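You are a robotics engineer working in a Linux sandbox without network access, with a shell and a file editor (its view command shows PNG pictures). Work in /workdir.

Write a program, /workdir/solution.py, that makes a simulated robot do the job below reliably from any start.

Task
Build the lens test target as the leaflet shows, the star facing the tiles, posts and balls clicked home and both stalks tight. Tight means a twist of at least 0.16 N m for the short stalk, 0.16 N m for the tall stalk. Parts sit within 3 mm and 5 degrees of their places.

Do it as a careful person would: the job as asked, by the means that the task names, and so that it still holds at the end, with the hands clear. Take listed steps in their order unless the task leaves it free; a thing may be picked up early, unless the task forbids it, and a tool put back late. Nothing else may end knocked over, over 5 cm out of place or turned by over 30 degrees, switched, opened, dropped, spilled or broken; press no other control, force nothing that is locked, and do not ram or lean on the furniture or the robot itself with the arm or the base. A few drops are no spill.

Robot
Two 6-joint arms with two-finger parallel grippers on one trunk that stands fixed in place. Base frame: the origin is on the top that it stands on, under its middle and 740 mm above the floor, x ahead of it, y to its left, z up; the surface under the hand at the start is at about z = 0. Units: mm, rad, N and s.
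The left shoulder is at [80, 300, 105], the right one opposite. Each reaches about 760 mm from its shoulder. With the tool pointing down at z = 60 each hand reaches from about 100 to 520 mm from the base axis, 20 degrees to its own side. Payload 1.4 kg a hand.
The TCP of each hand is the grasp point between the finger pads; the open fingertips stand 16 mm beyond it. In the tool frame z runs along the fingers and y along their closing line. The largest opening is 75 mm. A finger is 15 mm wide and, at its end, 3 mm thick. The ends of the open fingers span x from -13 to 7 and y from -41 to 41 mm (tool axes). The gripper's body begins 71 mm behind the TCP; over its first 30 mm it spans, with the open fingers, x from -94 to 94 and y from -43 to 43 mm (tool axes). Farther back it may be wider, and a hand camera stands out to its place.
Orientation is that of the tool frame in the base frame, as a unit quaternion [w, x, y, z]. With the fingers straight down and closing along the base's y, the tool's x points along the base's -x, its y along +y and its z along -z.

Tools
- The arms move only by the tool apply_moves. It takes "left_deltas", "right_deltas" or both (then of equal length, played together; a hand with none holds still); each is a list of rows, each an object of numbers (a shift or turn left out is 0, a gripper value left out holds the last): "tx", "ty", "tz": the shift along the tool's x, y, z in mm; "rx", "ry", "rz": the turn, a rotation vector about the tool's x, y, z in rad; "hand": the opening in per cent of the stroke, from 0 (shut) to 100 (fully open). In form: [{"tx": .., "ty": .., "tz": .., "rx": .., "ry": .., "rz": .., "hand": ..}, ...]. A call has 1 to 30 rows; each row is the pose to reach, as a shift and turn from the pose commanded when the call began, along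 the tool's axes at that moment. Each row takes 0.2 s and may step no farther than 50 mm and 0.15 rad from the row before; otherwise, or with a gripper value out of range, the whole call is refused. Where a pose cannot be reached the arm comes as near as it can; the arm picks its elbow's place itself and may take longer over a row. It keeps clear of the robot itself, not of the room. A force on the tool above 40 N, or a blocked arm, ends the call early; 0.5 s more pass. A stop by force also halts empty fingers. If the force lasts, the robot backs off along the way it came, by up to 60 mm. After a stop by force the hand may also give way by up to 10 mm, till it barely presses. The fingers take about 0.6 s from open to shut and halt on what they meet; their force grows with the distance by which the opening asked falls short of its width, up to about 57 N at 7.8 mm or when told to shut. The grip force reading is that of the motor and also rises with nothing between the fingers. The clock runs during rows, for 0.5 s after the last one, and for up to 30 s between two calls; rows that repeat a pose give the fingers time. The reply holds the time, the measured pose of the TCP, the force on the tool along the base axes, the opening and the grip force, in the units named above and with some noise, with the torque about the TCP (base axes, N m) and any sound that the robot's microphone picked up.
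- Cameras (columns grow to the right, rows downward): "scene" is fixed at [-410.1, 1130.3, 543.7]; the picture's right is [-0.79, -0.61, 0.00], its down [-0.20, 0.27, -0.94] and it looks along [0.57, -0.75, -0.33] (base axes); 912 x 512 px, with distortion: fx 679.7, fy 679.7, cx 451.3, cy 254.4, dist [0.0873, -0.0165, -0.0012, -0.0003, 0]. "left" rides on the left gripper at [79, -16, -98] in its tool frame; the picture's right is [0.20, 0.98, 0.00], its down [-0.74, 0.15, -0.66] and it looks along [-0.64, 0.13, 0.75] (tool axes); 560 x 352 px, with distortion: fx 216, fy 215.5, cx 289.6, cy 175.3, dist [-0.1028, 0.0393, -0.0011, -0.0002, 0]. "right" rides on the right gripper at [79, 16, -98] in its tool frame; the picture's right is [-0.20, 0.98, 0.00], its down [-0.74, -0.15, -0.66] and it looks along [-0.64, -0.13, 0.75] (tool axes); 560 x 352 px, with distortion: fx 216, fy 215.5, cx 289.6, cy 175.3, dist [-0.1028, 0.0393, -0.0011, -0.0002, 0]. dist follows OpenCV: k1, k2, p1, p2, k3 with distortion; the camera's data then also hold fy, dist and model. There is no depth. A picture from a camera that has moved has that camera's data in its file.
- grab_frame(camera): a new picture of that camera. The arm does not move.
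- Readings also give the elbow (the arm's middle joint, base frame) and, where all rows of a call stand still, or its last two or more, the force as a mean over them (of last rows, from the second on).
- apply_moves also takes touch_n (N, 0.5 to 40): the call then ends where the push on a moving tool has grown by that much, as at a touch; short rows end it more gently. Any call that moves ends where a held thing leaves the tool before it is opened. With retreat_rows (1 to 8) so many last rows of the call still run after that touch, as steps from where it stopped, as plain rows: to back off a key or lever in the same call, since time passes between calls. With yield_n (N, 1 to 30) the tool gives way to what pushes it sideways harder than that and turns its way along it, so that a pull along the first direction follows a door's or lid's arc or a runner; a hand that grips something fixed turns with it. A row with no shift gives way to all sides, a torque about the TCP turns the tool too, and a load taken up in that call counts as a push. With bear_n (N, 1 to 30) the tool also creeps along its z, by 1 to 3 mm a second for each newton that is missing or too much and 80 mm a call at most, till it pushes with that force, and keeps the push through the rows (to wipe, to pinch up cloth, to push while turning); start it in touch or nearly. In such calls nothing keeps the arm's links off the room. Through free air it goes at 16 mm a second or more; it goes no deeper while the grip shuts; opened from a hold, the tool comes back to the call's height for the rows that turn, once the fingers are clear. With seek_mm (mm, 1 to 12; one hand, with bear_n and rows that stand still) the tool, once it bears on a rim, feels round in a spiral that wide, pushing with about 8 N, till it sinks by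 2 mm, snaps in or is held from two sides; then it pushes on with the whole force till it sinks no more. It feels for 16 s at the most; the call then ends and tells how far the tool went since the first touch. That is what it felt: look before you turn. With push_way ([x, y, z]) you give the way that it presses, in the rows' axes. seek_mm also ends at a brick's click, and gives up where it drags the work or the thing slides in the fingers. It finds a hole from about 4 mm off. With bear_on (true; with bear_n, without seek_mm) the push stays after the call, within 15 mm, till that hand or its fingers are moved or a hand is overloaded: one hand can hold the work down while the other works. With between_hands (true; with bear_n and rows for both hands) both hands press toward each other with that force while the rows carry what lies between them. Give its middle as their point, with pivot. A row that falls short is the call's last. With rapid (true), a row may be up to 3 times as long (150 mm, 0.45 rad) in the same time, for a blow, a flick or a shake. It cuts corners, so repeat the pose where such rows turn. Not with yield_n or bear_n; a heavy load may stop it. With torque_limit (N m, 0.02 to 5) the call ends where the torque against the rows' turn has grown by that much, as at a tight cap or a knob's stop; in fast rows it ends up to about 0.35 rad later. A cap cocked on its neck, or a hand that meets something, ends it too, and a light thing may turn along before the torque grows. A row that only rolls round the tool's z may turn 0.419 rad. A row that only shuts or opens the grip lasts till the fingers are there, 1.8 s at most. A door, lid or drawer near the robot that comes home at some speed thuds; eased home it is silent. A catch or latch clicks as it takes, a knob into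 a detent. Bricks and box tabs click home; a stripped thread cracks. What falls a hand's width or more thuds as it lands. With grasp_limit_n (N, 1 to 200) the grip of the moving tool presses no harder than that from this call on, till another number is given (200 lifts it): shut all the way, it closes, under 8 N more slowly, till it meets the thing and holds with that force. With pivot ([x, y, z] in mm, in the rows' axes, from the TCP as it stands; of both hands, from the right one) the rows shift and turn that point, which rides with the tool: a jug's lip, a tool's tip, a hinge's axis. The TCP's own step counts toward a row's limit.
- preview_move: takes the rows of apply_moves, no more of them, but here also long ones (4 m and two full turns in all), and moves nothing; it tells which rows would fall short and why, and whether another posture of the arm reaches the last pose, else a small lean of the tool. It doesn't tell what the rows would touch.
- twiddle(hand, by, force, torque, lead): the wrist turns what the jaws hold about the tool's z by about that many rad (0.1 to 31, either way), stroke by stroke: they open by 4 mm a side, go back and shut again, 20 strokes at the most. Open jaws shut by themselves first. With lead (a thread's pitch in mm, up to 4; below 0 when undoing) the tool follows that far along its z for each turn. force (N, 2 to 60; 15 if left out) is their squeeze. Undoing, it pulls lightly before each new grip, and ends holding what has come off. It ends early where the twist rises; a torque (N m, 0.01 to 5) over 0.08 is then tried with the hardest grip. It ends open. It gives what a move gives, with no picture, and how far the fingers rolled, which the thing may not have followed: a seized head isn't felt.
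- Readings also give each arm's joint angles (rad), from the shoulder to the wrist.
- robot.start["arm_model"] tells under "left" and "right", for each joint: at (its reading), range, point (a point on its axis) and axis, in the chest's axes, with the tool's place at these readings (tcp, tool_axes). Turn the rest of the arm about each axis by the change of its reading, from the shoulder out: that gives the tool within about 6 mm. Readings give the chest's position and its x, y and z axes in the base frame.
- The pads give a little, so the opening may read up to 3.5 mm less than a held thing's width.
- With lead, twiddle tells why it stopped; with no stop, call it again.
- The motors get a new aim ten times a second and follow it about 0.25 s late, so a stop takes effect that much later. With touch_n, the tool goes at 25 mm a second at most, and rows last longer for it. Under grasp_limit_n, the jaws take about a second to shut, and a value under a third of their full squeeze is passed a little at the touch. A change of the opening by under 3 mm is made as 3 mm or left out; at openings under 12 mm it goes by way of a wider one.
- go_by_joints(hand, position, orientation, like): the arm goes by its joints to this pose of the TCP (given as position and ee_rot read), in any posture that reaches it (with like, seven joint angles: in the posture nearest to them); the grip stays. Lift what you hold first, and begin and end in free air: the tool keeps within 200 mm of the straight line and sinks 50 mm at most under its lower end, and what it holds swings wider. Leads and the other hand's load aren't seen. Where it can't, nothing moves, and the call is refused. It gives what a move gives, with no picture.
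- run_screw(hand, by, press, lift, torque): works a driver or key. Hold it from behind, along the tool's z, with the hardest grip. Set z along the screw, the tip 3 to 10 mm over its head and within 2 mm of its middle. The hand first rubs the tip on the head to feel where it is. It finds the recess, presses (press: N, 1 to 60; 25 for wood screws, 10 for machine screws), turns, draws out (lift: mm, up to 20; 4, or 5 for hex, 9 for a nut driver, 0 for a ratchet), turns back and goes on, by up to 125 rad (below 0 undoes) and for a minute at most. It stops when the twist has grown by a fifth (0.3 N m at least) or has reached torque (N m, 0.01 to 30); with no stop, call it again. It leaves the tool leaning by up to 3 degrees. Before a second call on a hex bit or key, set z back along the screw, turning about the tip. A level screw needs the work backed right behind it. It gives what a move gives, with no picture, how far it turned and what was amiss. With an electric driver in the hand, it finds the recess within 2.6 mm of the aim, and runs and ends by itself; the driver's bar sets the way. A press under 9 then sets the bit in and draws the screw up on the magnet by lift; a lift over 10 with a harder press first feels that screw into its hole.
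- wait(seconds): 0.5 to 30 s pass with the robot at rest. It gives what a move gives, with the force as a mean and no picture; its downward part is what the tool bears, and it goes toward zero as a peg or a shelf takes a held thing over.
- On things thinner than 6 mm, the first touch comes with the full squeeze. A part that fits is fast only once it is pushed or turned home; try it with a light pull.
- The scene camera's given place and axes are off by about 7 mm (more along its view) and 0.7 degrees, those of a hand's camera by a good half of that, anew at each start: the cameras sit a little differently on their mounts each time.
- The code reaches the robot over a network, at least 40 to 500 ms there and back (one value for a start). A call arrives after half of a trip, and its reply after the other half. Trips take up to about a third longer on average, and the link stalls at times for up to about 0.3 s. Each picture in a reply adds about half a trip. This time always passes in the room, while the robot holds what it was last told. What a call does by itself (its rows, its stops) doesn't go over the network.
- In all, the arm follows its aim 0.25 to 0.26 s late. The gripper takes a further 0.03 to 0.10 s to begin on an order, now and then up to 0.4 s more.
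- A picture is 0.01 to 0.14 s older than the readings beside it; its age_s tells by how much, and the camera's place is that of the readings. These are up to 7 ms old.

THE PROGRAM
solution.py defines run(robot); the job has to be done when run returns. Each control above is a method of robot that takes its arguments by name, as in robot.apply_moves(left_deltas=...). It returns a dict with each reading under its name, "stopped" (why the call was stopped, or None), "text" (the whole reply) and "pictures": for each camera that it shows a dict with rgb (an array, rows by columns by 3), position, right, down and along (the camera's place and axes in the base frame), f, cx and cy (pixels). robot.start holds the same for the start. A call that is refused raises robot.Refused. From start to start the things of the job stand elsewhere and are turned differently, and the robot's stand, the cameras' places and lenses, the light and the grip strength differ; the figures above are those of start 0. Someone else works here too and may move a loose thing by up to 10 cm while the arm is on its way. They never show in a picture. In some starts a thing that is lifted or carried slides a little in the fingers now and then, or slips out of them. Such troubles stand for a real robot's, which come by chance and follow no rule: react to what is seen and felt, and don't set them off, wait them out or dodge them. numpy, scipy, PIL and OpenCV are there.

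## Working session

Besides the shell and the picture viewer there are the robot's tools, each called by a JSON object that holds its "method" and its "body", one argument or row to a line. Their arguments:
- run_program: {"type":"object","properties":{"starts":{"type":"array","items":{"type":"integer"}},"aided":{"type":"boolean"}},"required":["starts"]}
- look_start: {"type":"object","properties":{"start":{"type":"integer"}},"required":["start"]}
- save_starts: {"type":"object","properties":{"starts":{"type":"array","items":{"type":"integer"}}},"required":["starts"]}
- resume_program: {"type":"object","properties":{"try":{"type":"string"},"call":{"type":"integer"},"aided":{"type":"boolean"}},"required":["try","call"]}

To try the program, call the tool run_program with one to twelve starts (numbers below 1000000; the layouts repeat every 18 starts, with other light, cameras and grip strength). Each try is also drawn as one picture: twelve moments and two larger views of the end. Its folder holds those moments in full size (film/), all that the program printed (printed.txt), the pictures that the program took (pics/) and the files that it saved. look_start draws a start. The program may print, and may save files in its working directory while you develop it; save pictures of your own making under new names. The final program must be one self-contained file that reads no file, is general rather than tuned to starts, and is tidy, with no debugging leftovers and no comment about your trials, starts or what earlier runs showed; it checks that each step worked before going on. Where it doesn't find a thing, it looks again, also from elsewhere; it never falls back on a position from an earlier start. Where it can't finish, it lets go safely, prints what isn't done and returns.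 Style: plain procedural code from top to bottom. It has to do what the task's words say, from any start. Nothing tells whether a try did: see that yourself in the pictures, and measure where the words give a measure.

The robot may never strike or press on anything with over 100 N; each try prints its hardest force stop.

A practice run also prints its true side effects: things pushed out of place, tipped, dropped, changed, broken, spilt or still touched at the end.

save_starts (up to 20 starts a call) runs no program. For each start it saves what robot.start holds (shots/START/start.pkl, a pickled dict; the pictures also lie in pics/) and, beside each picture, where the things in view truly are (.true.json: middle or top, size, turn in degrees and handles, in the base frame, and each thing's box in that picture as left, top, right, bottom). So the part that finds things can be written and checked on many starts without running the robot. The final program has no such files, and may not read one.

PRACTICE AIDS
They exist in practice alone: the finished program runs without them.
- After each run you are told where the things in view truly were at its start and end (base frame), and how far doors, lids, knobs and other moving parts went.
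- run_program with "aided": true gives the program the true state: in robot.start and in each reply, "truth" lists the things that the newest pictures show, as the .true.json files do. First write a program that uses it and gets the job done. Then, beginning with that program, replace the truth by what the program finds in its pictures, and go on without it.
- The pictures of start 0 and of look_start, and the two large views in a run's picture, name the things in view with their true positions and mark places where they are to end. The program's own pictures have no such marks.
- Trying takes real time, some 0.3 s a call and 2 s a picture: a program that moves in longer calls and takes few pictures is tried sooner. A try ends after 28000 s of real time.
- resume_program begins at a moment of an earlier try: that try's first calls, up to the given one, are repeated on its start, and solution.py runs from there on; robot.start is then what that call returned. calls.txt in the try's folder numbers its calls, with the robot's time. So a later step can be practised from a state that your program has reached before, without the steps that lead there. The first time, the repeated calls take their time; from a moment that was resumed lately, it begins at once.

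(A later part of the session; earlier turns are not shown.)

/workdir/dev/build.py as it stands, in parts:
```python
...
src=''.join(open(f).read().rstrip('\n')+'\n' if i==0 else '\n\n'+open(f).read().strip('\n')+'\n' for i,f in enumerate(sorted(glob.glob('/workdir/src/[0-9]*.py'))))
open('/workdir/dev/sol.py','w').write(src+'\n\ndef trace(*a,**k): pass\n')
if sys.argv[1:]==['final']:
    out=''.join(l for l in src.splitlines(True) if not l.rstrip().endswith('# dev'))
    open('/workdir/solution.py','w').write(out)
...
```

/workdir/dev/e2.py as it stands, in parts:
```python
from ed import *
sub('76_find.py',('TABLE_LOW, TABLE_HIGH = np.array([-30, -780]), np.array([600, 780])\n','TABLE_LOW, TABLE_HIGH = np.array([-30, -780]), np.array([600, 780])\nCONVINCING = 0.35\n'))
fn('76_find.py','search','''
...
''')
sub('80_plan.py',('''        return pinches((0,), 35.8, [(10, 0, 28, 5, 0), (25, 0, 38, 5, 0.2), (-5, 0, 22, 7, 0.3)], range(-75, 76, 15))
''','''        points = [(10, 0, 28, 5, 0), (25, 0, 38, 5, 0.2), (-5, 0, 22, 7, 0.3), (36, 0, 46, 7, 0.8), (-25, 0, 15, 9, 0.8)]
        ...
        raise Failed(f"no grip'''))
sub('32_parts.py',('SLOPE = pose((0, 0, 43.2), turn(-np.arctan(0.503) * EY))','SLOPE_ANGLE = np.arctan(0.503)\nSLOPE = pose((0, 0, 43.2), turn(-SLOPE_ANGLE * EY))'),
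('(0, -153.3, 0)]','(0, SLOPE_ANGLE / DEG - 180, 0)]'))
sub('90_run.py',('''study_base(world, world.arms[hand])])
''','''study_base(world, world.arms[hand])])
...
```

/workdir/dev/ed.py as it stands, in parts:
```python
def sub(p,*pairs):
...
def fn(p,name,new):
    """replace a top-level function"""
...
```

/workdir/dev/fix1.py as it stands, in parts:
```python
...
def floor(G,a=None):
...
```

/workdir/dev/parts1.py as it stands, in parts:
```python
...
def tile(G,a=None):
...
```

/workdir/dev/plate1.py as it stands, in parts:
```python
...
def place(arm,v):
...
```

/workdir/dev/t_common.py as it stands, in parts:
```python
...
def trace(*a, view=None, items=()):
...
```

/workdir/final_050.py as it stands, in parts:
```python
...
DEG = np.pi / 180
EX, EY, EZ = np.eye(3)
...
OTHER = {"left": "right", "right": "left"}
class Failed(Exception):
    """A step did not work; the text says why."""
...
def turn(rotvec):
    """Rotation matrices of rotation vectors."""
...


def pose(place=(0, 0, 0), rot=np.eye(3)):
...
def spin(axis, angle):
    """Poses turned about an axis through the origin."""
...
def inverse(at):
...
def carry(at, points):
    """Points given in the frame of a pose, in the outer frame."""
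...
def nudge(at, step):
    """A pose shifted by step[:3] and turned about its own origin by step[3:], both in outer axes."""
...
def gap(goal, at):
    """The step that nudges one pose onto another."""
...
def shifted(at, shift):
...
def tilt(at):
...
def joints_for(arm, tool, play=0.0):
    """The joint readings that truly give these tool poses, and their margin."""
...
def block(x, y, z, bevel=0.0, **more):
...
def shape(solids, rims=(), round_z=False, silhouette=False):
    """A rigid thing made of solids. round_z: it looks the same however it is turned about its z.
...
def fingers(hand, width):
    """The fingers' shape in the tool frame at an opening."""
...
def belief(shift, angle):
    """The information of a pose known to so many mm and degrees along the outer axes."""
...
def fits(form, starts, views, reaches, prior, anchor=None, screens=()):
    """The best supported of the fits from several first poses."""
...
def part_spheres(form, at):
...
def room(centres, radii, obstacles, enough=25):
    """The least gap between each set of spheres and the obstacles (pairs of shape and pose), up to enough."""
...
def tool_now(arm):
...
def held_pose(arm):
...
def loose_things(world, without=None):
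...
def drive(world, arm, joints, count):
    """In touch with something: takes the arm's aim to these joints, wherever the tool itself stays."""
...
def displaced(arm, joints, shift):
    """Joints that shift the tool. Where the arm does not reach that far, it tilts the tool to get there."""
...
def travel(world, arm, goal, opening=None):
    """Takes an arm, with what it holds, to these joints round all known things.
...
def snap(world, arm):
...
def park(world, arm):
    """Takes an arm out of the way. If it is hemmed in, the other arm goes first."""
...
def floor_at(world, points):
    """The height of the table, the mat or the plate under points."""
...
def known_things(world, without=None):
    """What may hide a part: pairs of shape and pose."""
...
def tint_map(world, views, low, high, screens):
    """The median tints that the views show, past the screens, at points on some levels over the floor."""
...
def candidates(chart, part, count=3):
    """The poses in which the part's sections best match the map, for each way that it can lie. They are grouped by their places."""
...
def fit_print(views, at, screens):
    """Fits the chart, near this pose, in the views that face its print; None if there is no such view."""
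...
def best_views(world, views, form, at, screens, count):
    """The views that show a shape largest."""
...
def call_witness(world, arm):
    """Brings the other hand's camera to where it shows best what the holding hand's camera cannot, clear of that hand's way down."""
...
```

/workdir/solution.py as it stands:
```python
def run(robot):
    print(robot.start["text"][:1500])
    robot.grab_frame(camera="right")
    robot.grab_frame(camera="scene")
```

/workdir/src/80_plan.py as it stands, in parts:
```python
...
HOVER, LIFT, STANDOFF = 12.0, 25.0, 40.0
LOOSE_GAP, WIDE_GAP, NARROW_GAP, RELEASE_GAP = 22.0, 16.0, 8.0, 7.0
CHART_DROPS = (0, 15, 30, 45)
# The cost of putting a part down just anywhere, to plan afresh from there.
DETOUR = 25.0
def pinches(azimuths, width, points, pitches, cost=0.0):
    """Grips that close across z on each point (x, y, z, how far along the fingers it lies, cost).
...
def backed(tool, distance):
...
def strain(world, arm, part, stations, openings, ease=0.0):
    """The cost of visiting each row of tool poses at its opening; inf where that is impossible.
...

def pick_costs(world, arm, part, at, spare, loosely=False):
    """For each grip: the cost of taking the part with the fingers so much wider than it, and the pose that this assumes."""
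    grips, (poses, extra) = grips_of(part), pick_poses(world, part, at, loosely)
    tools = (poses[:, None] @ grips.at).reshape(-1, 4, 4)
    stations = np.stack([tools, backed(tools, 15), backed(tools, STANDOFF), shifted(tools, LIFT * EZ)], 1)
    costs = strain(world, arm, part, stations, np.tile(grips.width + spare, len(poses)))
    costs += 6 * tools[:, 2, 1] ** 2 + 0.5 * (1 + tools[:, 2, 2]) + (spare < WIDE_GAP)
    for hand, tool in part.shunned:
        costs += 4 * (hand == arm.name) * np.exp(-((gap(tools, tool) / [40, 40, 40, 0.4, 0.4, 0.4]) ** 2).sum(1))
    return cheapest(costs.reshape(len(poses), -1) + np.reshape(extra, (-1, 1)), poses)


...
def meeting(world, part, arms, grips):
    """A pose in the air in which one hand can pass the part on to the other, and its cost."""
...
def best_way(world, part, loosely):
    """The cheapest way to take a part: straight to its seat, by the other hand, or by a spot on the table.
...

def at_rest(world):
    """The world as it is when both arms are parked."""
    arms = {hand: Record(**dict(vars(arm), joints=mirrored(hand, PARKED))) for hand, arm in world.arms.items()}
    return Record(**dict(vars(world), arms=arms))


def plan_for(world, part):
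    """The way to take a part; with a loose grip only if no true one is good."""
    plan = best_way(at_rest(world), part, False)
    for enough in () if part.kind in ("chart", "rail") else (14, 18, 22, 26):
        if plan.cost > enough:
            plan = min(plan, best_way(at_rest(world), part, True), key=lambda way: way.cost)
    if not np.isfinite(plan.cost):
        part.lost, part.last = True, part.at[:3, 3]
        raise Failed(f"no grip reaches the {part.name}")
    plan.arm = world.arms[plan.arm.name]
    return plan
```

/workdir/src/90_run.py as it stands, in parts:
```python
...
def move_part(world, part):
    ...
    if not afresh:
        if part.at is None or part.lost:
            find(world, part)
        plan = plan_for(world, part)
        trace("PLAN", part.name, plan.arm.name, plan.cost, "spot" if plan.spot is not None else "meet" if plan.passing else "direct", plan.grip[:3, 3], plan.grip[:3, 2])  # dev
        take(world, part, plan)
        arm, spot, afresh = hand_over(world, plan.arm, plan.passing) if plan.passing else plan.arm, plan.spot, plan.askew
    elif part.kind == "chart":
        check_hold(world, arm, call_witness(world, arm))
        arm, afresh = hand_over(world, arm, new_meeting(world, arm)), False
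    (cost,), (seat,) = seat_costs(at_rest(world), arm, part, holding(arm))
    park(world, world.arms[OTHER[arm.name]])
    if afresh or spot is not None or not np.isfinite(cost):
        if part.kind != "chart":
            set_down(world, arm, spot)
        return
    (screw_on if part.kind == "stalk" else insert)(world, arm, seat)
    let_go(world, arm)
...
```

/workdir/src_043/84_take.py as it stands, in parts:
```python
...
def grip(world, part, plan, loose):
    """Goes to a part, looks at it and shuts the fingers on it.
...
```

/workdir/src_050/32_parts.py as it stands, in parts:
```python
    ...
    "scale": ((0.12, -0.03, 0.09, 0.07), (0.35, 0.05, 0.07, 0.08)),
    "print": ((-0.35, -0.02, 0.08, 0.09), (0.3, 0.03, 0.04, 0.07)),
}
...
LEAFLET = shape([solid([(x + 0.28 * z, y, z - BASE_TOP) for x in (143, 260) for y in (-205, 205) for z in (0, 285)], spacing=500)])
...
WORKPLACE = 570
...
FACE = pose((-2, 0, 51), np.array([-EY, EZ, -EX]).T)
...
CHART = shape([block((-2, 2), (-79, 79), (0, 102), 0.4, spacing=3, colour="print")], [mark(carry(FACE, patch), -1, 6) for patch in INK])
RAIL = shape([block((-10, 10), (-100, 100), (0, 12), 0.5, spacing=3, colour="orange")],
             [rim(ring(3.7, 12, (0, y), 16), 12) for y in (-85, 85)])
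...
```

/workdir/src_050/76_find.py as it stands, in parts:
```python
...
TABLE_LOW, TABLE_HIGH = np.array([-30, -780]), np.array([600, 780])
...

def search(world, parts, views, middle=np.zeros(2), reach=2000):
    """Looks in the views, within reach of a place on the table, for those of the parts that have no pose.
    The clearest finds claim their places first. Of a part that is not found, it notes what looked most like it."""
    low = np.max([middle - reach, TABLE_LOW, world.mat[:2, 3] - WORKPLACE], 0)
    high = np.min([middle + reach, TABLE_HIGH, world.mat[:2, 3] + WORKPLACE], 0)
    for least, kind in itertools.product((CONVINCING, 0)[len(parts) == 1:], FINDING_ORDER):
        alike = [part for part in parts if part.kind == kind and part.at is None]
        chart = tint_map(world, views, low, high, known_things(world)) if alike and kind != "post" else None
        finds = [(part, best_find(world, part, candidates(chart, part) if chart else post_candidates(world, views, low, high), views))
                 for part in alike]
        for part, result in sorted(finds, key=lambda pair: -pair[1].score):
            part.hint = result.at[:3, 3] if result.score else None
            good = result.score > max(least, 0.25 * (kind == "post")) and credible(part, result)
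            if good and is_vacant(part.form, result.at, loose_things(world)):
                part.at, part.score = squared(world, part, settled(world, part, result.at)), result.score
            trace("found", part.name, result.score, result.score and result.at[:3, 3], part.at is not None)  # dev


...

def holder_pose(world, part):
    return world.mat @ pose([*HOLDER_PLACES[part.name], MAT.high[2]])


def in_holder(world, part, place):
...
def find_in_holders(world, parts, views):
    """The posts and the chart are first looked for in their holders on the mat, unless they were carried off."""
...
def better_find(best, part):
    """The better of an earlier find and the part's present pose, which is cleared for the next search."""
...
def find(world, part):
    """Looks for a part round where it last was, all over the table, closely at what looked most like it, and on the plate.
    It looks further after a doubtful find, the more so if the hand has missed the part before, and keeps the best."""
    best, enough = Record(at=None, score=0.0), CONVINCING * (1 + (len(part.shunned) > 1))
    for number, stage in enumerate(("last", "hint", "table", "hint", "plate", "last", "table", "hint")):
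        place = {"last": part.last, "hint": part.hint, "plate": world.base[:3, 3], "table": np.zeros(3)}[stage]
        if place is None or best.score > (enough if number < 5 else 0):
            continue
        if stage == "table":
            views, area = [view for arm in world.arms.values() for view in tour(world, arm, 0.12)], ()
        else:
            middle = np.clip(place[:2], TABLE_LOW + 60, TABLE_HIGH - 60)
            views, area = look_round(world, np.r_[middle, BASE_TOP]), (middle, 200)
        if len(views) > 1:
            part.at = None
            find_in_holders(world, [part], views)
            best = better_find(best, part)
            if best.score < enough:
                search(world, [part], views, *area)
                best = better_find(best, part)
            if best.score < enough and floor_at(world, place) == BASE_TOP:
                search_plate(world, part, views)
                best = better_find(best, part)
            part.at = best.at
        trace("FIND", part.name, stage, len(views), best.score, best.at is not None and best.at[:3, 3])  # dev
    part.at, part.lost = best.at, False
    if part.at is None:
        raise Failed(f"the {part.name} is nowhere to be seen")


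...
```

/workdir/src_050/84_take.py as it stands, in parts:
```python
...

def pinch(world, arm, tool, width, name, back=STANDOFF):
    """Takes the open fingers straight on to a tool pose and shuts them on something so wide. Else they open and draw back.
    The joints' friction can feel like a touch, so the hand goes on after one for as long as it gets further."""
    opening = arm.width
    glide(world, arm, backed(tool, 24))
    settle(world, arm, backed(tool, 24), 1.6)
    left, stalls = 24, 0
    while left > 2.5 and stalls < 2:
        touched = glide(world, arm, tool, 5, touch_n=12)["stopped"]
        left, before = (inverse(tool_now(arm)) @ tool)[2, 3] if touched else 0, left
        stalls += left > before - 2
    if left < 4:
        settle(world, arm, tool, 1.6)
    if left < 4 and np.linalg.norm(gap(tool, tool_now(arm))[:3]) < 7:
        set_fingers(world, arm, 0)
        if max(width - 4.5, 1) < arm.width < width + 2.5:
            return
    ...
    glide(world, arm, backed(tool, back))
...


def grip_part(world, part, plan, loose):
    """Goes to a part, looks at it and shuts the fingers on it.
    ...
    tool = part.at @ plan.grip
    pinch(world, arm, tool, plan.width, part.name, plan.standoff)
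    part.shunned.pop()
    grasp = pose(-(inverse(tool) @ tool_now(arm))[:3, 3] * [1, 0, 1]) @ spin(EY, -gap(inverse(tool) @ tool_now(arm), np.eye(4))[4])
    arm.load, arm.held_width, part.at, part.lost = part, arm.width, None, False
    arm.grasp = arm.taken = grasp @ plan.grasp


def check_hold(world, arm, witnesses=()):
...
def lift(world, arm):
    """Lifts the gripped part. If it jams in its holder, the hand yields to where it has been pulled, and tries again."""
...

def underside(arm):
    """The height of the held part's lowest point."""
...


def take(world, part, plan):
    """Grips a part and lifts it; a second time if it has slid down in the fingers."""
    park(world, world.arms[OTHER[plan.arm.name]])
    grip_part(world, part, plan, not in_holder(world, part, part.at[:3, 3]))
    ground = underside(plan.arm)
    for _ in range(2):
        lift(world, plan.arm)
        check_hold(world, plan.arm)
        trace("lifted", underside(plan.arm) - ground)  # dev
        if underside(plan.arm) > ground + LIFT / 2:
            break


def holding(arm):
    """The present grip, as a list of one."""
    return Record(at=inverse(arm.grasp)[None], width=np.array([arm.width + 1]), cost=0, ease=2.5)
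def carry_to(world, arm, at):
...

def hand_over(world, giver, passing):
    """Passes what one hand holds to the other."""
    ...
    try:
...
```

{"method": "resume_program", "body": {
  "try": "050_start131",
  "call": 367
}}

```text
start 131: the program ran to its end; ended at 616 s after 2 calls; force stops 0; side effects: tgt chart is still touched; picture: runs/052_start131/film.png
truly, at the start (base frame, mm): target base middle [380.0, 30.0, 24.0], turned -90.0 degrees; white tile middle [505.0, 424.0, 17.0], turned -108.0 degrees; grey tile middle [223.0, 254.0, 17.0], turned -27.0 degrees; black tile middle [238.0, 174.0, 17.0], turned 178.0 degrees; teal tile middle [513.0, 369.0, 17.0], turned 149.0 degrees; purple tile middle [443.0, 213.0, 17.0], turned -59.0 degrees; yellow tile middle [290.0, 255.0, 17.0], turned 170.0 degrees; red tile middle [363.0, 416.0, 17.0], turned 8.0 degrees; green tile middle [506.0, 288.0, 17.0], turned -105.0 degrees; blue tile middle [361.0, 329.0, 17.0], turned -133.0 degrees; star chart middle [482.0, -240.0, 59.0], turned -90.0 degrees; orange rail middle [200.0, 9.0, 14.0], turned -123.0 degrees; focus ramp middle [343.0, -325.0, 42.0], turned 88.0 degrees; grooved post middle [420.0, -170.0, 74.0], turned -90.0 degrees; grooved post middle [420.0, -235.0, 74.0], turned -90.0 degrees; short stalk middle [345.0, -170.0, 35.0], turned -90.0 degrees
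truly, at the end (base frame, mm): target base middle [380.0, 30.0, 24.0], turned -90.0 degrees; white tile middle [398.0, 76.0, 30.0], turned -180.0 degrees; grey tile middle [398.0, 30.0, 30.0], turned 0.0 degrees; black tile middle [398.0, -16.0, 30.0], turned -180.0 degrees; teal tile middle [352.0, 76.0, 30.0], turned 90.0 degrees; purple tile middle [352.0, 30.0, 30.0], turned -90.0 degrees; yellow tile middle [352.0, -16.0, 30.0], turned -90.0 degrees; red tile middle [306.0, 76.0, 30.0], turned 90.0 degrees; green tile middle [306.0, 30.0, 30.0], turned -180.0 degrees; blue tile middle [306.0, -16.0, 30.0], turned -90.0 degrees; star chart middle [379.0, -42.0, 302.0], turned -107.0 degrees; orange rail middle [200.0, 9.0, 14.0], turned -122.0 degrees; focus ramp middle [343.0, -325.0, 42.0], turned 88.0 degrees; grooved post middle [460.0, 115.0, 94.0], turned -90.0 degrees; grooved post middle [460.0, -55.0, 94.0], turned -90.0 degrees; short stalk middle [345.0, -170.0, 35.0], turned -90.0 degrees
clock: 615.9
left_position: [130.4, 478.5, 194.2]
left_ee_rot: [0.224, -0.54, 0.797, 0.15]
left_force: [-0.1, 0.2, 0.2]
left_moment: [0.03, -0.02, -0.01]
left_width: 12.8
left_grip_force: 0.2
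left_joint angles: [-1.203, -0.593, 0.0, 2.004, 1.185, 1.562, -0.009]
left_elbow: [14.0, 181.1, 324.2]
right_position: [345.1, -103.8, 338.4]
right_ee_rot: [-0.514, 0.739, -0.373, 0.225]
right_force: [0.5, 2.5, 4.3]
right_moment: [-0.11, 0.1, -0.06]
right_width: 3.2
right_grip_force: 56.9
right_joint angles: [0.761, -0.518, 0.0, 1.943, 0.527, 1.637, -1.491]
right_elbow: [-20.1, -376.0, 333.9]
right joints allow a turn about the tool's z of: [3.665, -0.524]
chest position: [-0.1, 0.1, 105.0]
chest axes: [[1.0, 0.0, 0.0], [0.0, 1.0, 0.0], [0.0, 0.0, 1.0]]
```

```bash
cd /workdir/runs; ls 051_start131/pics 052_start131/pics | tail -20; for d in 04[0-8]*; do grep -h "PLAN star chart" $d/trace.txt 2>/dev/null | head -1 | sed "s/^/$d /" | cut -c1-170; done | awk '{s=$1; sub(/.*start/,"",s); print s%18, $6,$7,$8,$9,$10,$11,$12,$13,$14}' | sort -n | uniq | head -60
```

```text
051_start131/pics:
407_right.json
407_right.png
408_scene.json
408_scene.png

052_start131/pics:
410_right.json
410_right.png
411_scene.json
411_scene.png
0 right 7.23 direct [-0.0 -48.8 71.6] [0.0 0.9 -0.5]
0 right 7.27 direct [-0.0 -48.8 71.6] [0.0 0.9 -0.5]
0 right 7.29 direct [-0.0 -48.8 71.6] [0.0 0.9 -0.5]
1 right 7.61 meet [-1.9 -68.6 54.3] [0.0 0.3 -0.9]
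1 right 7.63 meet [-1.9 -68.6 54.3] [0.0 0.3 -0.9]
2 right 12.37 meet [-3.3 -41.4 94.3] [0.0 -0.3 -0.9]
2 right 12.81 meet [-0.0 -0.1 95.1] [-0.0 -0.2 -1.0]
2 right 12.97 meet [0.0 -0.1 95.1] [-0.0 -0.2 -1.0]
2 right 13.01 meet [0.0 -0.1 95.1] [-0.0 -0.2 -1.0]
3 right 7.19 direct [-0.0 -48.8 71.6] [0.0 0.9 -0.5]
3 right 7.20 direct [-0.0 -48.8 71.6] [0.0 0.9 -0.5]
3 right 7.21 direct [-0.0 -48.8 71.6] [0.0 0.9 -0.5]
4 right 7.69 meet [-1.9 -68.6 54.3] [0.0 0.3 -0.9]
4 right 7.70 meet [-1.9 -68.6 54.3] [0.0 0.3 -0.9]
4 right 7.74 meet [-1.9 -68.6 54.3] [0.0 0.3 -0.9]
5 right 6.61 meet [-0.0 -69.4 53.8] [0.0 0.5 -0.9]
5 right 6.64 meet [0.0 -69.4 53.8] [0.0 0.5 -0.9]
5 right 6.66 meet [-0.0 -69.4 53.8] [0.0 0.5 -0.9]
6 right 6.31 meet [-0.0 -69.4 53.8] [0.0 0.5 -0.9]
6 right 6.34 meet [0.0 -69.4 53.8] [0.0 0.5 -0.9]
7 right 2.56 direct [0.0 -4.8 91.6] [0.0 0.9 -0.5]
7 right 2.59 direct [-3.2 -4.8 91.6] [0.0 0.9 -0.5]
7 right 2.62 direct [-3.2 -4.8 91.6] [0.0 0.9 -0.5]
8 right 6.33 meet [-0.0 -68.6 54.4] [0.0 0.3 -0.9]
8 right 6.35 meet [-0.0 -68.6 54.4] [0.0 0.3 -0.9]
9 right 6.84 meet [-1.9 -69.4 53.8] [0.0 0.5 -0.9]
9 right 6.85 meet [-1.9 -69.4 53.8] [0.0 0.5 -0.9]
10 right 9.44 meet [-0.0 -67.0 55.0] [0.0 0.0 -1.0]
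10 right 9.50 meet [-0.0 -67.0 55.0] [0.0 -0.0 -1.0]
10 right 9.51 meet [-0.0 -67.0 55.0] [0.0 -0.0 -1.0]
11 right 6.96 direct [-0.0 -48.8 71.6] [0.0 0.9 -0.5]
11 right 7.02 direct [-0.0 -48.8 71.6] [0.0 0.9 -0.5]
11 right 7.02 direct [0.0 -48.8 71.6] [0.0 0.9 -0.5]
12 right 6.74 meet [-0.0 -69.4 53.8] [0.0 0.5 -0.9]
12 right 6.76 meet [-1.9 -69.4 53.8] [0.0 0.5 -0.9]
12 right 6.82 meet [-1.9 -69.4 53.8] [0.0 0.5 -0.9]
13 right 6.94 meet [-1.9 -69.4 53.8] [0.0 0.5 -0.9]
14 right 7.22 meet [-1.9 -69.4 53.8] [0.0 0.5 -0.9]
14 right 7.23 meet [-1.9 -69.4 53.8] [0.0 0.5 -0.9]
15 right 6.07 meet [0.0 -67.6 54.8] [0.0 0.5 -0.9]
15 right 6.13 meet [-0.0 -67.6 54.8] [0.0 0.5 -0.9]
16 right 9.25 meet [0.0 -67.0 55.0] [-0.0 -0.0 -1.0]
16 right 9.26 meet [0.0 -67.0 55.0] [-0.0 -0.0 -1.0]
17 right 6.20 meet [-0.0 -46.4 74.5] [0.0 0.6 -0.8]
17 right 6.22 meet [-0.0 -46.4 74.5] [0.0 0.6 -0.8]
```

View /workdir/runs/051_start131/film.png

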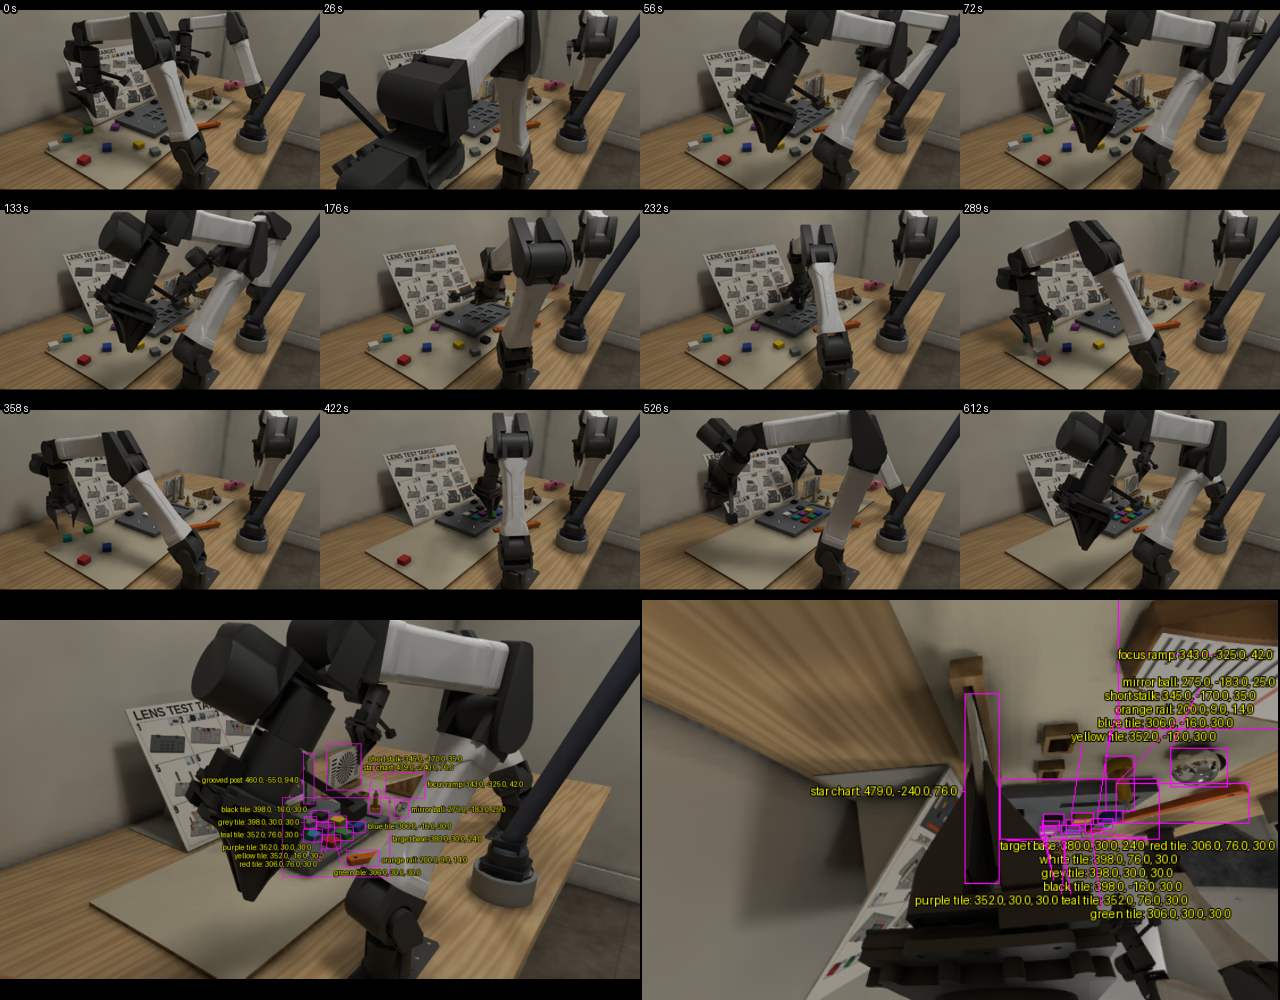

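```bash
cd /workdir/dev; cp /workdir/final_050.py /workdir/solution.py; cat > /tmp/e3.py <<'EOF'
from ed import *
sub('32_parts.py',
('''RAIL = shape(''','''# The four ways in which the chart fills the same place.
FLIPS = pose(CHART.centre, turn(np.pi * np.array([0 * EX, EX, EY, EZ]))) @ pose(-CHART.centre)
RAIL = shape('''),
('''    "print": ((''','''    "card": ((-0.05, -0.03, 0.1, 0.05), (0.4, 0.035, 0.045, 0.09)),
    "print": (('''))
sub('76_find.py',
('''def holder_pose(''','''def search_fallen(world, part, views, middle=np.zeros(2), reach=2000):
    """Looks for the chart where it lies or leans, by its outline alone. It is taken to lie face down."""
    slab = Record(form=shape([block((-12, 12), (-79, 79), (0, 102), colour="card")]), rests=spin(EY, np.array([-90]) * DEG))
    chart = tint_map(world, views, *search_area(world, middle, reach), [(LEAFLET, world.mat)])
    blank, screens, best = shape(CHART.solids), known_things(world), Record(support=0.0)
    for at, *_ in candidates(chart, slab):
        near = best_views(world, views, blank, at, screens, 6)
        for spread in (1, 1, 0.6, 0.3):
            steps = world.dice.normal(size=(24, 6)) * spread * [10, 10, 14, 18 * DEG, 18 * DEG, 8 * DEG]
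            starts = nudge(at @ pose(blank.centre), steps) @ pose(-blank.centre)
            result = fits(blank, [at, *starts], near, (14, 10, 7, 5, 3, 2), belief(30, 30), None, screens)
            at = result.at
            trace("fallen", result.support, result.count, carry(at, blank.centre), at[:3, 0], at[:3, 1])  # dev
        best = max(best, result, key=lambda result: result.support)
    if best.support > 0.4:
        part.at, part.score = max(best.at @ FLIPS, key=lambda at: at[2, 0]), best.support - 0.2
        for view in views: trace("fell", view=view, items=[(part.form, part.at)])  # dev


def holder_pose('''),
('''def search(world, parts''','''def search_area(world, middle, reach):
    """The corners of what lies on the table and in the workplace, within reach of a place."""
    return (np.max([middle - reach, TABLE_LOW, world.mat[:2, 3] - WORKPLACE], 0),
            np.min([middle + reach, TABLE_HIGH, world.mat[:2, 3] + WORKPLACE], 0))


def search(world, parts'''),
('''    low = np.max([middle - reach, TABLE_LOW, world.mat[:2, 3] - WORKPLACE], 0)
    high = np.min([middle + reach, TABLE_HIGH, world.mat[:2, 3] + WORKPLACE], 0)
''','''    low, high = search_area(world, middle, reach)
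'''),
('''            if best.score < enough and floor_at(''','''            if best.score < enough and part.kind == "chart":
                search_fallen(world, part, views, *area)
                best = better_find(best, part)
            elif best.score < enough and floor_at('''),
('''            part.at = None
            find_in_holders(world, [part], views)
''','''            part.at = None
            _keep(world, part, views, area)  # dev
            find_in_holders(world, [part], views)
'''))
sub('80_plan.py',
('''def at_rest(world):''','''def scoop_way(world, part):
    """The cheapest way to reach under an edge of the fallen chart, where that stands off the floor.
    The fingers come at a slant, the lower one close under the edge; the chart swings in line with them as it is lifted."""
    edge = CHART.point[(np.abs(CHART.point[:, 1:] - CHART.centre[1:]) > (78, 50)).any(1)]
    points = [(0, y, z, 4, np.hypot(y, z - 51) / 40) for y in np.linspace(-76, 76, 9) for z in np.linspace(3, 99, 7)
              if abs(y) > 75 or abs(z - 51) > 47]
    grips = np.array([grip[0] for grip in pinches((90,), 4, points, range(-180, 180, 15))])
    inner, outer = (np.abs(carry(grips, (-1, 0, z))[:, 1:] - CHART.centre[1:]) - (79, 51) for z in (15, -2))
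    grips, slants = grips[(inner.max(1) < -8) & (outer.max(1) > 0)], np.arange(0, 45, 8)[:, None] * DEG
    upward = np.sign(grips[:, 0, 1] * part.at[2, 0])
    comings = grips @ pose(np.multiply.outer(0 * upward, EY) + EZ, turn(np.multiply.outer(slants * upward, EX)))
    comings = (comings @ pose(np.multiply.outer(upward * (SCOOP_OPENING / 2 - 4), EY) - EZ)).reshape(-1, 4, 4)
    clear = room(carry(inverse(comings), edge), np.zeros(len(edge)), [(fingers("left", SCOOP_OPENING), np.eye(4))], 2) > 0.5
    tools, grips = part.at @ comings[clear], np.tile(grips, (len(slants), 1, 1))[clear]
    stations = np.stack([tools, backed(tools, 15), backed(tools, STANDOFF), shifted(tools, LIFT * EZ)], 1)
    costs = np.array([strain(world, arm, part, stations, np.full(len(tools), SCOOP_OPENING)) + shunning(arm, part, tools)
                      for arm in world.arms.values()])
    costs += 4 * np.abs(comings[clear, 0, 2]) + np.linalg.norm(grips[:, :3, 3] - CHART.centre, axis=1) / 40
    which, best = np.unravel_index(costs.argmin(), costs.shape)
    trace("scoop", len(clear), clear.sum(), np.isfinite(costs).sum(1), costs.min(), comings[clear][best, :3, 2], tools[best, :3, 3], tools[best, :3, 2])  # dev
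    return Record(cost=costs.min(), arm=list(world.arms.values())[which], grip=comings[clear][best], grasp=inverse(grips[best]),
                  width=4, opening=SCOOP_OPENING, standoff=STANDOFF, spot=None, passing=None, askew=True)


def at_rest(world):'''),
('''def pick_costs(''','''def shunning(arm, part, tools):
    """The cost of tool poses for being like those in which the hand has missed the part."""
    return sum(4 * np.exp(-((gap(tools, tool) / [40, 40, 40, 0.4, 0.4, 0.4]) ** 2).sum(1))
               for hand, tool in part.shunned if hand == arm.name)


def pick_costs('''),
('''    costs += 6 * tools[:, 2, 1] ** 2 + 0.5 * (1 + tools[:, 2, 2]) + (spare < WIDE_GAP)
    for hand, tool in part.shunned:
        costs += 4 * (hand == arm.name) * np.exp(-((gap(tools, tool) / [40, 40, 40, 0.4, 0.4, 0.4]) ** 2).sum(1))
''','''    costs += 6 * tools[:, 2, 1] ** 2 + 0.5 * (1 + tools[:, 2, 2]) + (spare < WIDE_GAP) + shunning(arm, part, tools)
'''),
('''CHART_DROPS = (0, 15, 30, 45)
''','''CHART_DROPS, SCOOP_OPENING = (0, 15, 30, 45), 22.0
'''),
('''    plan = best_way(at_rest(world), part, False)
''','''    fallen = part.kind == "chart" and not (tilt(part.at) < 0.3 and in_holder(world, part, part.at[:3, 3]))
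    plan = scoop_way(at_rest(world), part) if fallen else best_way(at_rest(world), part, False)
'''))
sub('84_take.py',
('''def pinch(world, arm, tool, width, name, back=STANDOFF):
    """Takes the open fingers straight on to a tool pose and shuts them on something so wide. Else they open and draw back.
''','''def pinch(world, arm, tool, width, name, back=STANDOFF, more=2.5):
    """Takes the open fingers straight on to a tool pose and shuts them on something so wide, or a little more. Else they draw back.
'''),
('arm.width < width + 2.5:','arm.width < width + more:'),
('pinch(world, arm, tool, plan.width, part.name, plan.standoff)','pinch(world, arm, tool, plan.width, part.name, plan.standoff, 14 if loose and part.kind == "chart" else 2.5)'),
('= part, arm.width, None, False','= part, min(arm.width, plan.width), None, False'),
('''def hand_over(''','''def read_chart(world, arm):
    """Shows the held chart to the other hand's camera, face by face, till its print tells how it sits in the fingers."""
    part, other, calm = arm.load, world.arms[OTHER[arm.name]], at_rest(world)
    for flip in FLIPS[[0, 2, 1, 3]]:
        eye = flip @ FACE @ pose(220 * EZ) @ spin(EX, np.pi - 18 * DEG) @ inverse(other.mount)
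        at = meeting(calm, part, (calm.arms[arm.name], calm.arms[other.name]), (inverse(arm.grasp), eye))[1]
        if at is None:
            continue
        park(world, other)
        carry_to(world, arm, at)
        travel(world, other, joints_for(other, at @ eye)[0], 13)
        views = [snap(world, other)]
        results = [fit_print(views, held_pose(arm) @ way, known_things(world)) for way in FLIPS]
        best = max(filter(None, results), key=lambda result: result.support, default=None)
        trace("read", [r and round(r.support, 2) for r in results], view=views[0], items=[(CHART, best.at if best else held_pose(arm))])  # dev
        if best and best.support > 0.6:
            arm.grasp = arm.taken = inverse(tool_now(arm)) @ best.at
            return
    raise Failed("the star chart's print is not to be seen")


def hand_over('''))
fn('84_take.py','underside','')
fn('84_take.py','take','''
def take(world, part, plan):
    """Grips a part and lifts it. If it has slid or swung down in the fingers, it goes on up till it hangs free."""
    arm = plan.arm
    park(world, world.arms[OTHER[arm.name]])
    grip_part(world, part, plan, tilt(part.at) > 0.3 or not in_holder(world, part, part.at[:3, 3]))
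    lift(world, arm)
    for _ in range(6):
        check_hold(world, arm)
        spheres = part_spheres(part.form, held_pose(arm))
        trace("lifted", room(spheres[:, :3], spheres[:, 3], world.floors + loose_things(world)), arm.width)  # dev
        if room(spheres[:, :3], spheres[:, 3], world.floors + loose_things(world)) > 1:
            break
        drive(world, arm, displaced(arm, arm.aim, LIFT * EZ), 4)
''')
sub('90_run.py',('''        check_hold(world, arm, call_witness(world, arm))
''','''        read_chart(world, arm)
'''))
EOF
PYTHONPATH=. python3 /tmp/e3.py; grep -n "check_hold" ../src/*.py; cat >> t_common.py <<'EOF'
def _keep(world, part, views, area):
    if part.kind != 'chart': return
    r, m = world.robot, world.mishaps; world.robot = world.mishaps = None; _os.makedirs('k', exist_ok=True)
    _pk.dump((world, views, area), open('k/%d.pkl' % _N[0], 'wb')); world.robot, world.mishaps = r, m
EOF
python3 - <<'EOF'
s=open('build.py').read()
s=s.replace("def trace(*a,**k): pass\\n'","def trace(*a,**k): pass\\ndef _keep(*a): pass\\n'")
open('build.py','w').write(s)
EOF
python3 build.py; cat c0.py | head -40
```

```text
../src/84_take.py:60:def check_hold(world, arm, witnesses=()):
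../src/84_take.py:94:        check_hold(world, arm)
../src/84_take.py:147:    check_hold(world, giver)
../src/84_take.py:157:    check_hold(world, taker)
../src/86_put.py:29:    check_hold(world, arm)
import pickle,sys,glob,__main__
import sol
from sol import *
np.set_printoptions(precision=1,suppress=True,linewidth=170)
def calls(run):
    f=open(glob.glob(f'/workdir/runs/{run}*/calls.pkl')[0],'rb');out=[]
    try:
        while 1: out.append(pickle.load(f))
    except EOFError: return out
def world_at(run,n):
    fs=sorted(glob.glob(f'/workdir/runs/{run}*/w/*.pkl'),key=lambda f:int(f.split('/')[-1][:-4]))
    f=[f for f in fs if int(f.split('/')[-1][:-4])<=n][-1]
    return _renew(pickle.load(open(f,"rb"))[0])
_t=open("/workdir/dev/t_common.py").read();exec(_t[_t.index("def _renew"):_t.index("def _load")])
```

```bash
cd /workdir; ls; cmp solution.py final_050.py && echo same; wc -l solution.py; ls src src_050; diff -r src src_050 | head -400
```

```text
dev
final_044.py
final_050.py
pics
runs
shots
solution.py
src
src_028
src_030
src_032
src_033
src_034
src_040
src_041
src_043
src_046
src_048
src_050
src_bak1
start0
survey.py
same
2605 solution.py
src:
10_geometry.py
20_solids.py
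30_shapes.py
32_parts.py
40_vision.py
50_calibration.py
55_clearance.py
60_motion.py
70_survey.py
72_base.py
74_search.py
76_find.py
80_plan.py
82_hold.py
84_take.py
86_put.py
88_finish.py
90_run.py

src_050:
10_geometry.py
20_solids.py
30_shapes.py
32_parts.py
40_vision.py
50_calibration.py
55_clearance.py
60_motion.py
70_survey.py
72_base.py
74_search.py
76_find.py
80_plan.py
82_hold.py
84_take.py
86_put.py
88_finish.py
90_run.py
diff -r src/32_parts.py src_050/32_parts.py
35d34
<     "card": ((-0.05, -0.03, 0.1, 0.05), (0.4, 0.035, 0.045, 0.09)),
66,67d64
< # The four ways in which the chart fills the same place.
< FLIPS = pose(CHART.centre, turn(np.pi * np.array([0 * EX, EX, EY, EZ]))) @ pose(-CHART.centre)
diff -r src/76_find.py src_050/76_find.py
39,44d38
< def search_area(world, middle, reach):
<     """The corners of what lies on the table and in the workplace, within reach of a place."""
<     return (np.max([middle - reach, TABLE_LOW, world.mat[:2, 3] - WORKPLACE], 0),
<             np.min([middle + reach, TABLE_HIGH, world.mat[:2, 3] + WORKPLACE], 0))
< 
< 
48c42,43
<     low, high = search_area(world, middle, reach)
---
>     low = np.max([middle - reach, TABLE_LOW, world.mat[:2, 3] - WORKPLACE], 0)
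>     high = np.min([middle + reach, TABLE_HIGH, world.mat[:2, 3] + WORKPLACE], 0)
84,102d78
< def search_fallen(world, part, views, middle=np.zeros(2), reach=2000):
<     """Looks for the chart where it lies or leans, by its outline alone. It is taken to lie face down."""
<     slab = Record(form=shape([block((-12, 12), (-79, 79), (0, 102), colour="card")]), rests=spin(EY, np.array([-90]) * DEG))
<     chart = tint_map(world, views, *search_area(world, middle, reach), [(LEAFLET, world.mat)])
<     blank, screens, best = shape(CHART.solids), known_things(world), Record(support=0.0)
<     for at, *_ in candidates(chart, slab):
<         near = best_views(world, views, blank, at, screens, 6)
<         for spread in (1, 1, 0.6, 0.3):
<             steps = world.dice.normal(size=(24, 6)) * spread * [10, 10, 14, 18 * DEG, 18 * DEG, 8 * DEG]
<             starts = nudge(at @ pose(blank.centre), steps) @ pose(-blank.centre)
<             result = fits(blank, [at, *starts], near, (14, 10, 7, 5, 3, 2), belief(30, 30), None, screens)
<             at = result.at
<             trace("fallen", result.support, result.count, carry(at, blank.centre), at[:3, 0], at[:3, 1])  # dev
<         best = max(best, result, key=lambda result: result.support)
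<     if best.support > 0.4:
<         part.at, part.score = max(best.at @ FLIPS, key=lambda at: at[2, 0]), best.support - 0.2
<         for view in views: trace("fell", view=view, items=[(part.form, part.at)])  # dev
< 
< 
148d123
<             _keep(world, part, views, area)  # dev
154,157c129
<             if best.score < enough and part.kind == "chart":
<                 search_fallen(world, part, views, *area)
<                 best = better_find(best, part)
<             elif best.score < enough and floor_at(world, place) == BASE_TOP:
---
>             if best.score < enough and floor_at(world, place) == BASE_TOP:
diff -r src/80_plan.py src_050/80_plan.py
8c8
< CHART_DROPS, SCOOP_OPENING = (0, 15, 30, 45), 22.0
---
> CHART_DROPS = (0, 15, 30, 45)
124,129d123
< def shunning(arm, part, tools):
<     """The cost of tool poses for being like those in which the hand has missed the part."""
<     return sum(4 * np.exp(-((gap(tools, tool) / [40, 40, 40, 0.4, 0.4, 0.4]) ** 2).sum(1))
<                for hand, tool in part.shunned if hand == arm.name)
< 
< 
136c130,132
<     costs += 6 * tools[:, 2, 1] ** 2 + 0.5 * (1 + tools[:, 2, 2]) + (spare < WIDE_GAP) + shunning(arm, part, tools)
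---
>     costs += 6 * tools[:, 2, 1] ** 2 + 0.5 * (1 + tools[:, 2, 2]) + (spare < WIDE_GAP)
>     for hand, tool in part.shunned:
>         costs += 4 * (hand == arm.name) * np.exp(-((gap(tools, tool) / [40, 40, 40, 0.4, 0.4, 0.4]) ** 2).sum(1))
260,283d255
< def scoop_way(world, part):
<     """The cheapest way to reach under an edge of the fallen chart, where that stands off the floor.
<     The fingers come at a slant, the lower one close under the edge; the chart swings in line with them as it is lifted."""
<     edge = CHART.point[(np.abs(CHART.point[:, 1:] - CHART.centre[1:]) > (78, 50)).any(1)]
<     points = [(0, y, z, 4, np.hypot(y, z - 51) / 40) for y in np.linspace(-76, 76, 9) for z in np.linspace(3, 99, 7)
<               if abs(y) > 75 or abs(z - 51) > 47]
<     grips = np.array([grip[0] for grip in pinches((90,), 4, points, range(-180, 180, 15))])
<     inner, outer = (np.abs(carry(grips, (-1, 0, z))[:, 1:] - CHART.centre[1:]) - (79, 51) for z in (15, -2))
<     grips, slants = grips[(inner.max(1) < -8) & (outer.max(1) > 0)], np.arange(0, 45, 8)[:, None] * DEG
<     upward = np.sign(grips[:, 0, 1] * part.at[2, 0])
<     comings = grips @ pose(np.multiply.outer(0 * upward, EY) + EZ, turn(np.multiply.outer(slants * upward, EX)))
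<     comings = (comings @ pose(np.multiply.outer(upward * (SCOOP_OPENING / 2 - 4), EY) - EZ)).reshape(-1, 4, 4)
<     clear = room(carry(inverse(comings), edge), np.zeros(len(edge)), [(fingers("left", SCOOP_OPENING), np.eye(4))], 2) > 0.5
<     tools, grips = part.at @ comings[clear], np.tile(grips, (len(slants), 1, 1))[clear]
<     stations = np.stack([tools, backed(tools, 15), backed(tools, STANDOFF), shifted(tools, LIFT * EZ)], 1)
<     costs = np.array([strain(world, arm, part, stations, np.full(len(tools), SCOOP_OPENING)) + shunning(arm, part, tools)
<                       for arm in world.arms.values()])
<     costs += 4 * np.abs(comings[clear, 0, 2]) + np.linalg.norm(grips[:, :3, 3] - CHART.centre, axis=1) / 40
<     which, best = np.unravel_index(costs.argmin(), costs.shape)
<     trace("scoop", len(clear), clear.sum(), np.isfinite(costs).sum(1), costs.min(), comings[clear][best, :3, 2], tools[best, :3, 3], tools[best, :3, 2])  # dev
<     return Record(cost=costs.min(), arm=list(world.arms.values())[which], grip=comings[clear][best], grasp=inverse(grips[best]),
<                   width=4, opening=SCOOP_OPENING, standoff=STANDOFF, spot=None, passing=None, askew=True)
< 
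< 
292,293c264
<     fallen = part.kind == "chart" and not (tilt(part.at) < 0.3 and in_holder(world, part, part.at[:3, 3]))
<     plan = scoop_way(at_rest(world), part) if fallen else best_way(at_rest(world), part, False)
---
>     plan = best_way(at_rest(world), part, False)
diff -r src/84_take.py src_050/84_take.py
23,24c23,24
< def pinch(world, arm, tool, width, name, back=STANDOFF, more=2.5):
<     """Takes the open fingers straight on to a tool pose and shuts them on something so wide, or a little more. Else they draw back.
---
> def pinch(world, arm, tool, width, name, back=STANDOFF):
>     """Takes the open fingers straight on to a tool pose and shuts them on something so wide. Else they open and draw back.
38c38
<         if max(width - 4.5, 1) < arm.width < width + more:
---
>         if max(width - 4.5, 1) < arm.width < width + 2.5:
53c53
<     pinch(world, arm, tool, plan.width, part.name, plan.standoff, 14 if loose and part.kind == "chart" else 2.5)
---
>     pinch(world, arm, tool, plan.width, part.name, plan.standoff)
56c56
<     arm.load, arm.held_width, part.at, part.lost = part, min(arm.width, plan.width), None, False
---
>     arm.load, arm.held_width, part.at, part.lost = part, arm.width, None, False
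86a87,92
> def underside(arm):
>     """The height of the held part's lowest point."""
>     spheres = part_spheres(arm.load.form, held_pose(arm))
>     return (spheres[:, 2] - spheres[:, 3]).min()
> 
> 
88,97c94,102
<     """Grips a part and lifts it. If it has slid or swung down in the fingers, it goes on up till it hangs free."""
<     arm = plan.arm
<     park(world, world.arms[OTHER[arm.name]])
<     grip_part(world, part, plan, tilt(part.at) > 0.3 or not in_holder(world, part, part.at[:3, 3]))
<     lift(world, arm)
<     for _ in range(6):
<         check_hold(world, arm)
<         spheres = part_spheres(part.form, held_pose(arm))
<         trace("lifted", room(spheres[:, :3], spheres[:, 3], world.floors + loose_things(world)), arm.width)  # dev
<         if room(spheres[:, :3], spheres[:, 3], world.floors + loose_things(world)) > 1:
---
>     """Grips a part and lifts it; a second time if it has slid down in the fingers."""
>     park(world, world.arms[OTHER[plan.arm.name]])
>     grip_part(world, part, plan, not in_holder(world, part, part.at[:3, 3]))
>     ground = underside(plan.arm)
>     for _ in range(2):
>         lift(world, plan.arm)
>         check_hold(world, plan.arm)
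>         trace("lifted", underside(plan.arm) - ground)  # dev
>         if underside(plan.arm) > ground + LIFT / 2:
99d103
<         drive(world, arm, displaced(arm, arm.aim, LIFT * EZ), 4)
119,139d122
< 
< 
< def read_chart(world, arm):
<     """Shows the held chart to the other hand's camera, face by face, till its print tells how it sits in the fingers."""
<     part, other, calm = arm.load, world.arms[OTHER[arm.name]], at_rest(world)
<     for flip in FLIPS[[0, 2, 1, 3]]:
<         eye = flip @ FACE @ pose(220 * EZ) @ spin(EX, np.pi - 18 * DEG) @ inverse(other.mount)
<         at = meeting(calm, part, (calm.arms[arm.name], calm.arms[other.name]), (inverse(arm.grasp), eye))[1]
<         if at is None:
<             continue
<         park(world, other)
<         carry_to(world, arm, at)
<         travel(world, other, joints_for(other, at @ eye)[0], 13)
<         views = [snap(world, other)]
<         results = [fit_print(views, held_pose(arm) @ way, known_things(world)) for way in FLIPS]
<         best = max(filter(None, results), key=lambda result: result.support, default=None)
<         trace("read", [r and round(r.support, 2) for r in results], view=views[0], items=[(CHART, best.at if best else held_pose(arm))])  # dev
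<         if best and best.support > 0.6:
<             arm.grasp = arm.taken = inverse(tool_now(arm)) @ best.at
<             return
<     raise Failed("the star chart's print is not to be seen")
diff -r src/90_run.py src_050/90_run.py
27c27
<         read_chart(world, arm)
---
>         check_hold(world, arm, call_witness(world, arm))
```

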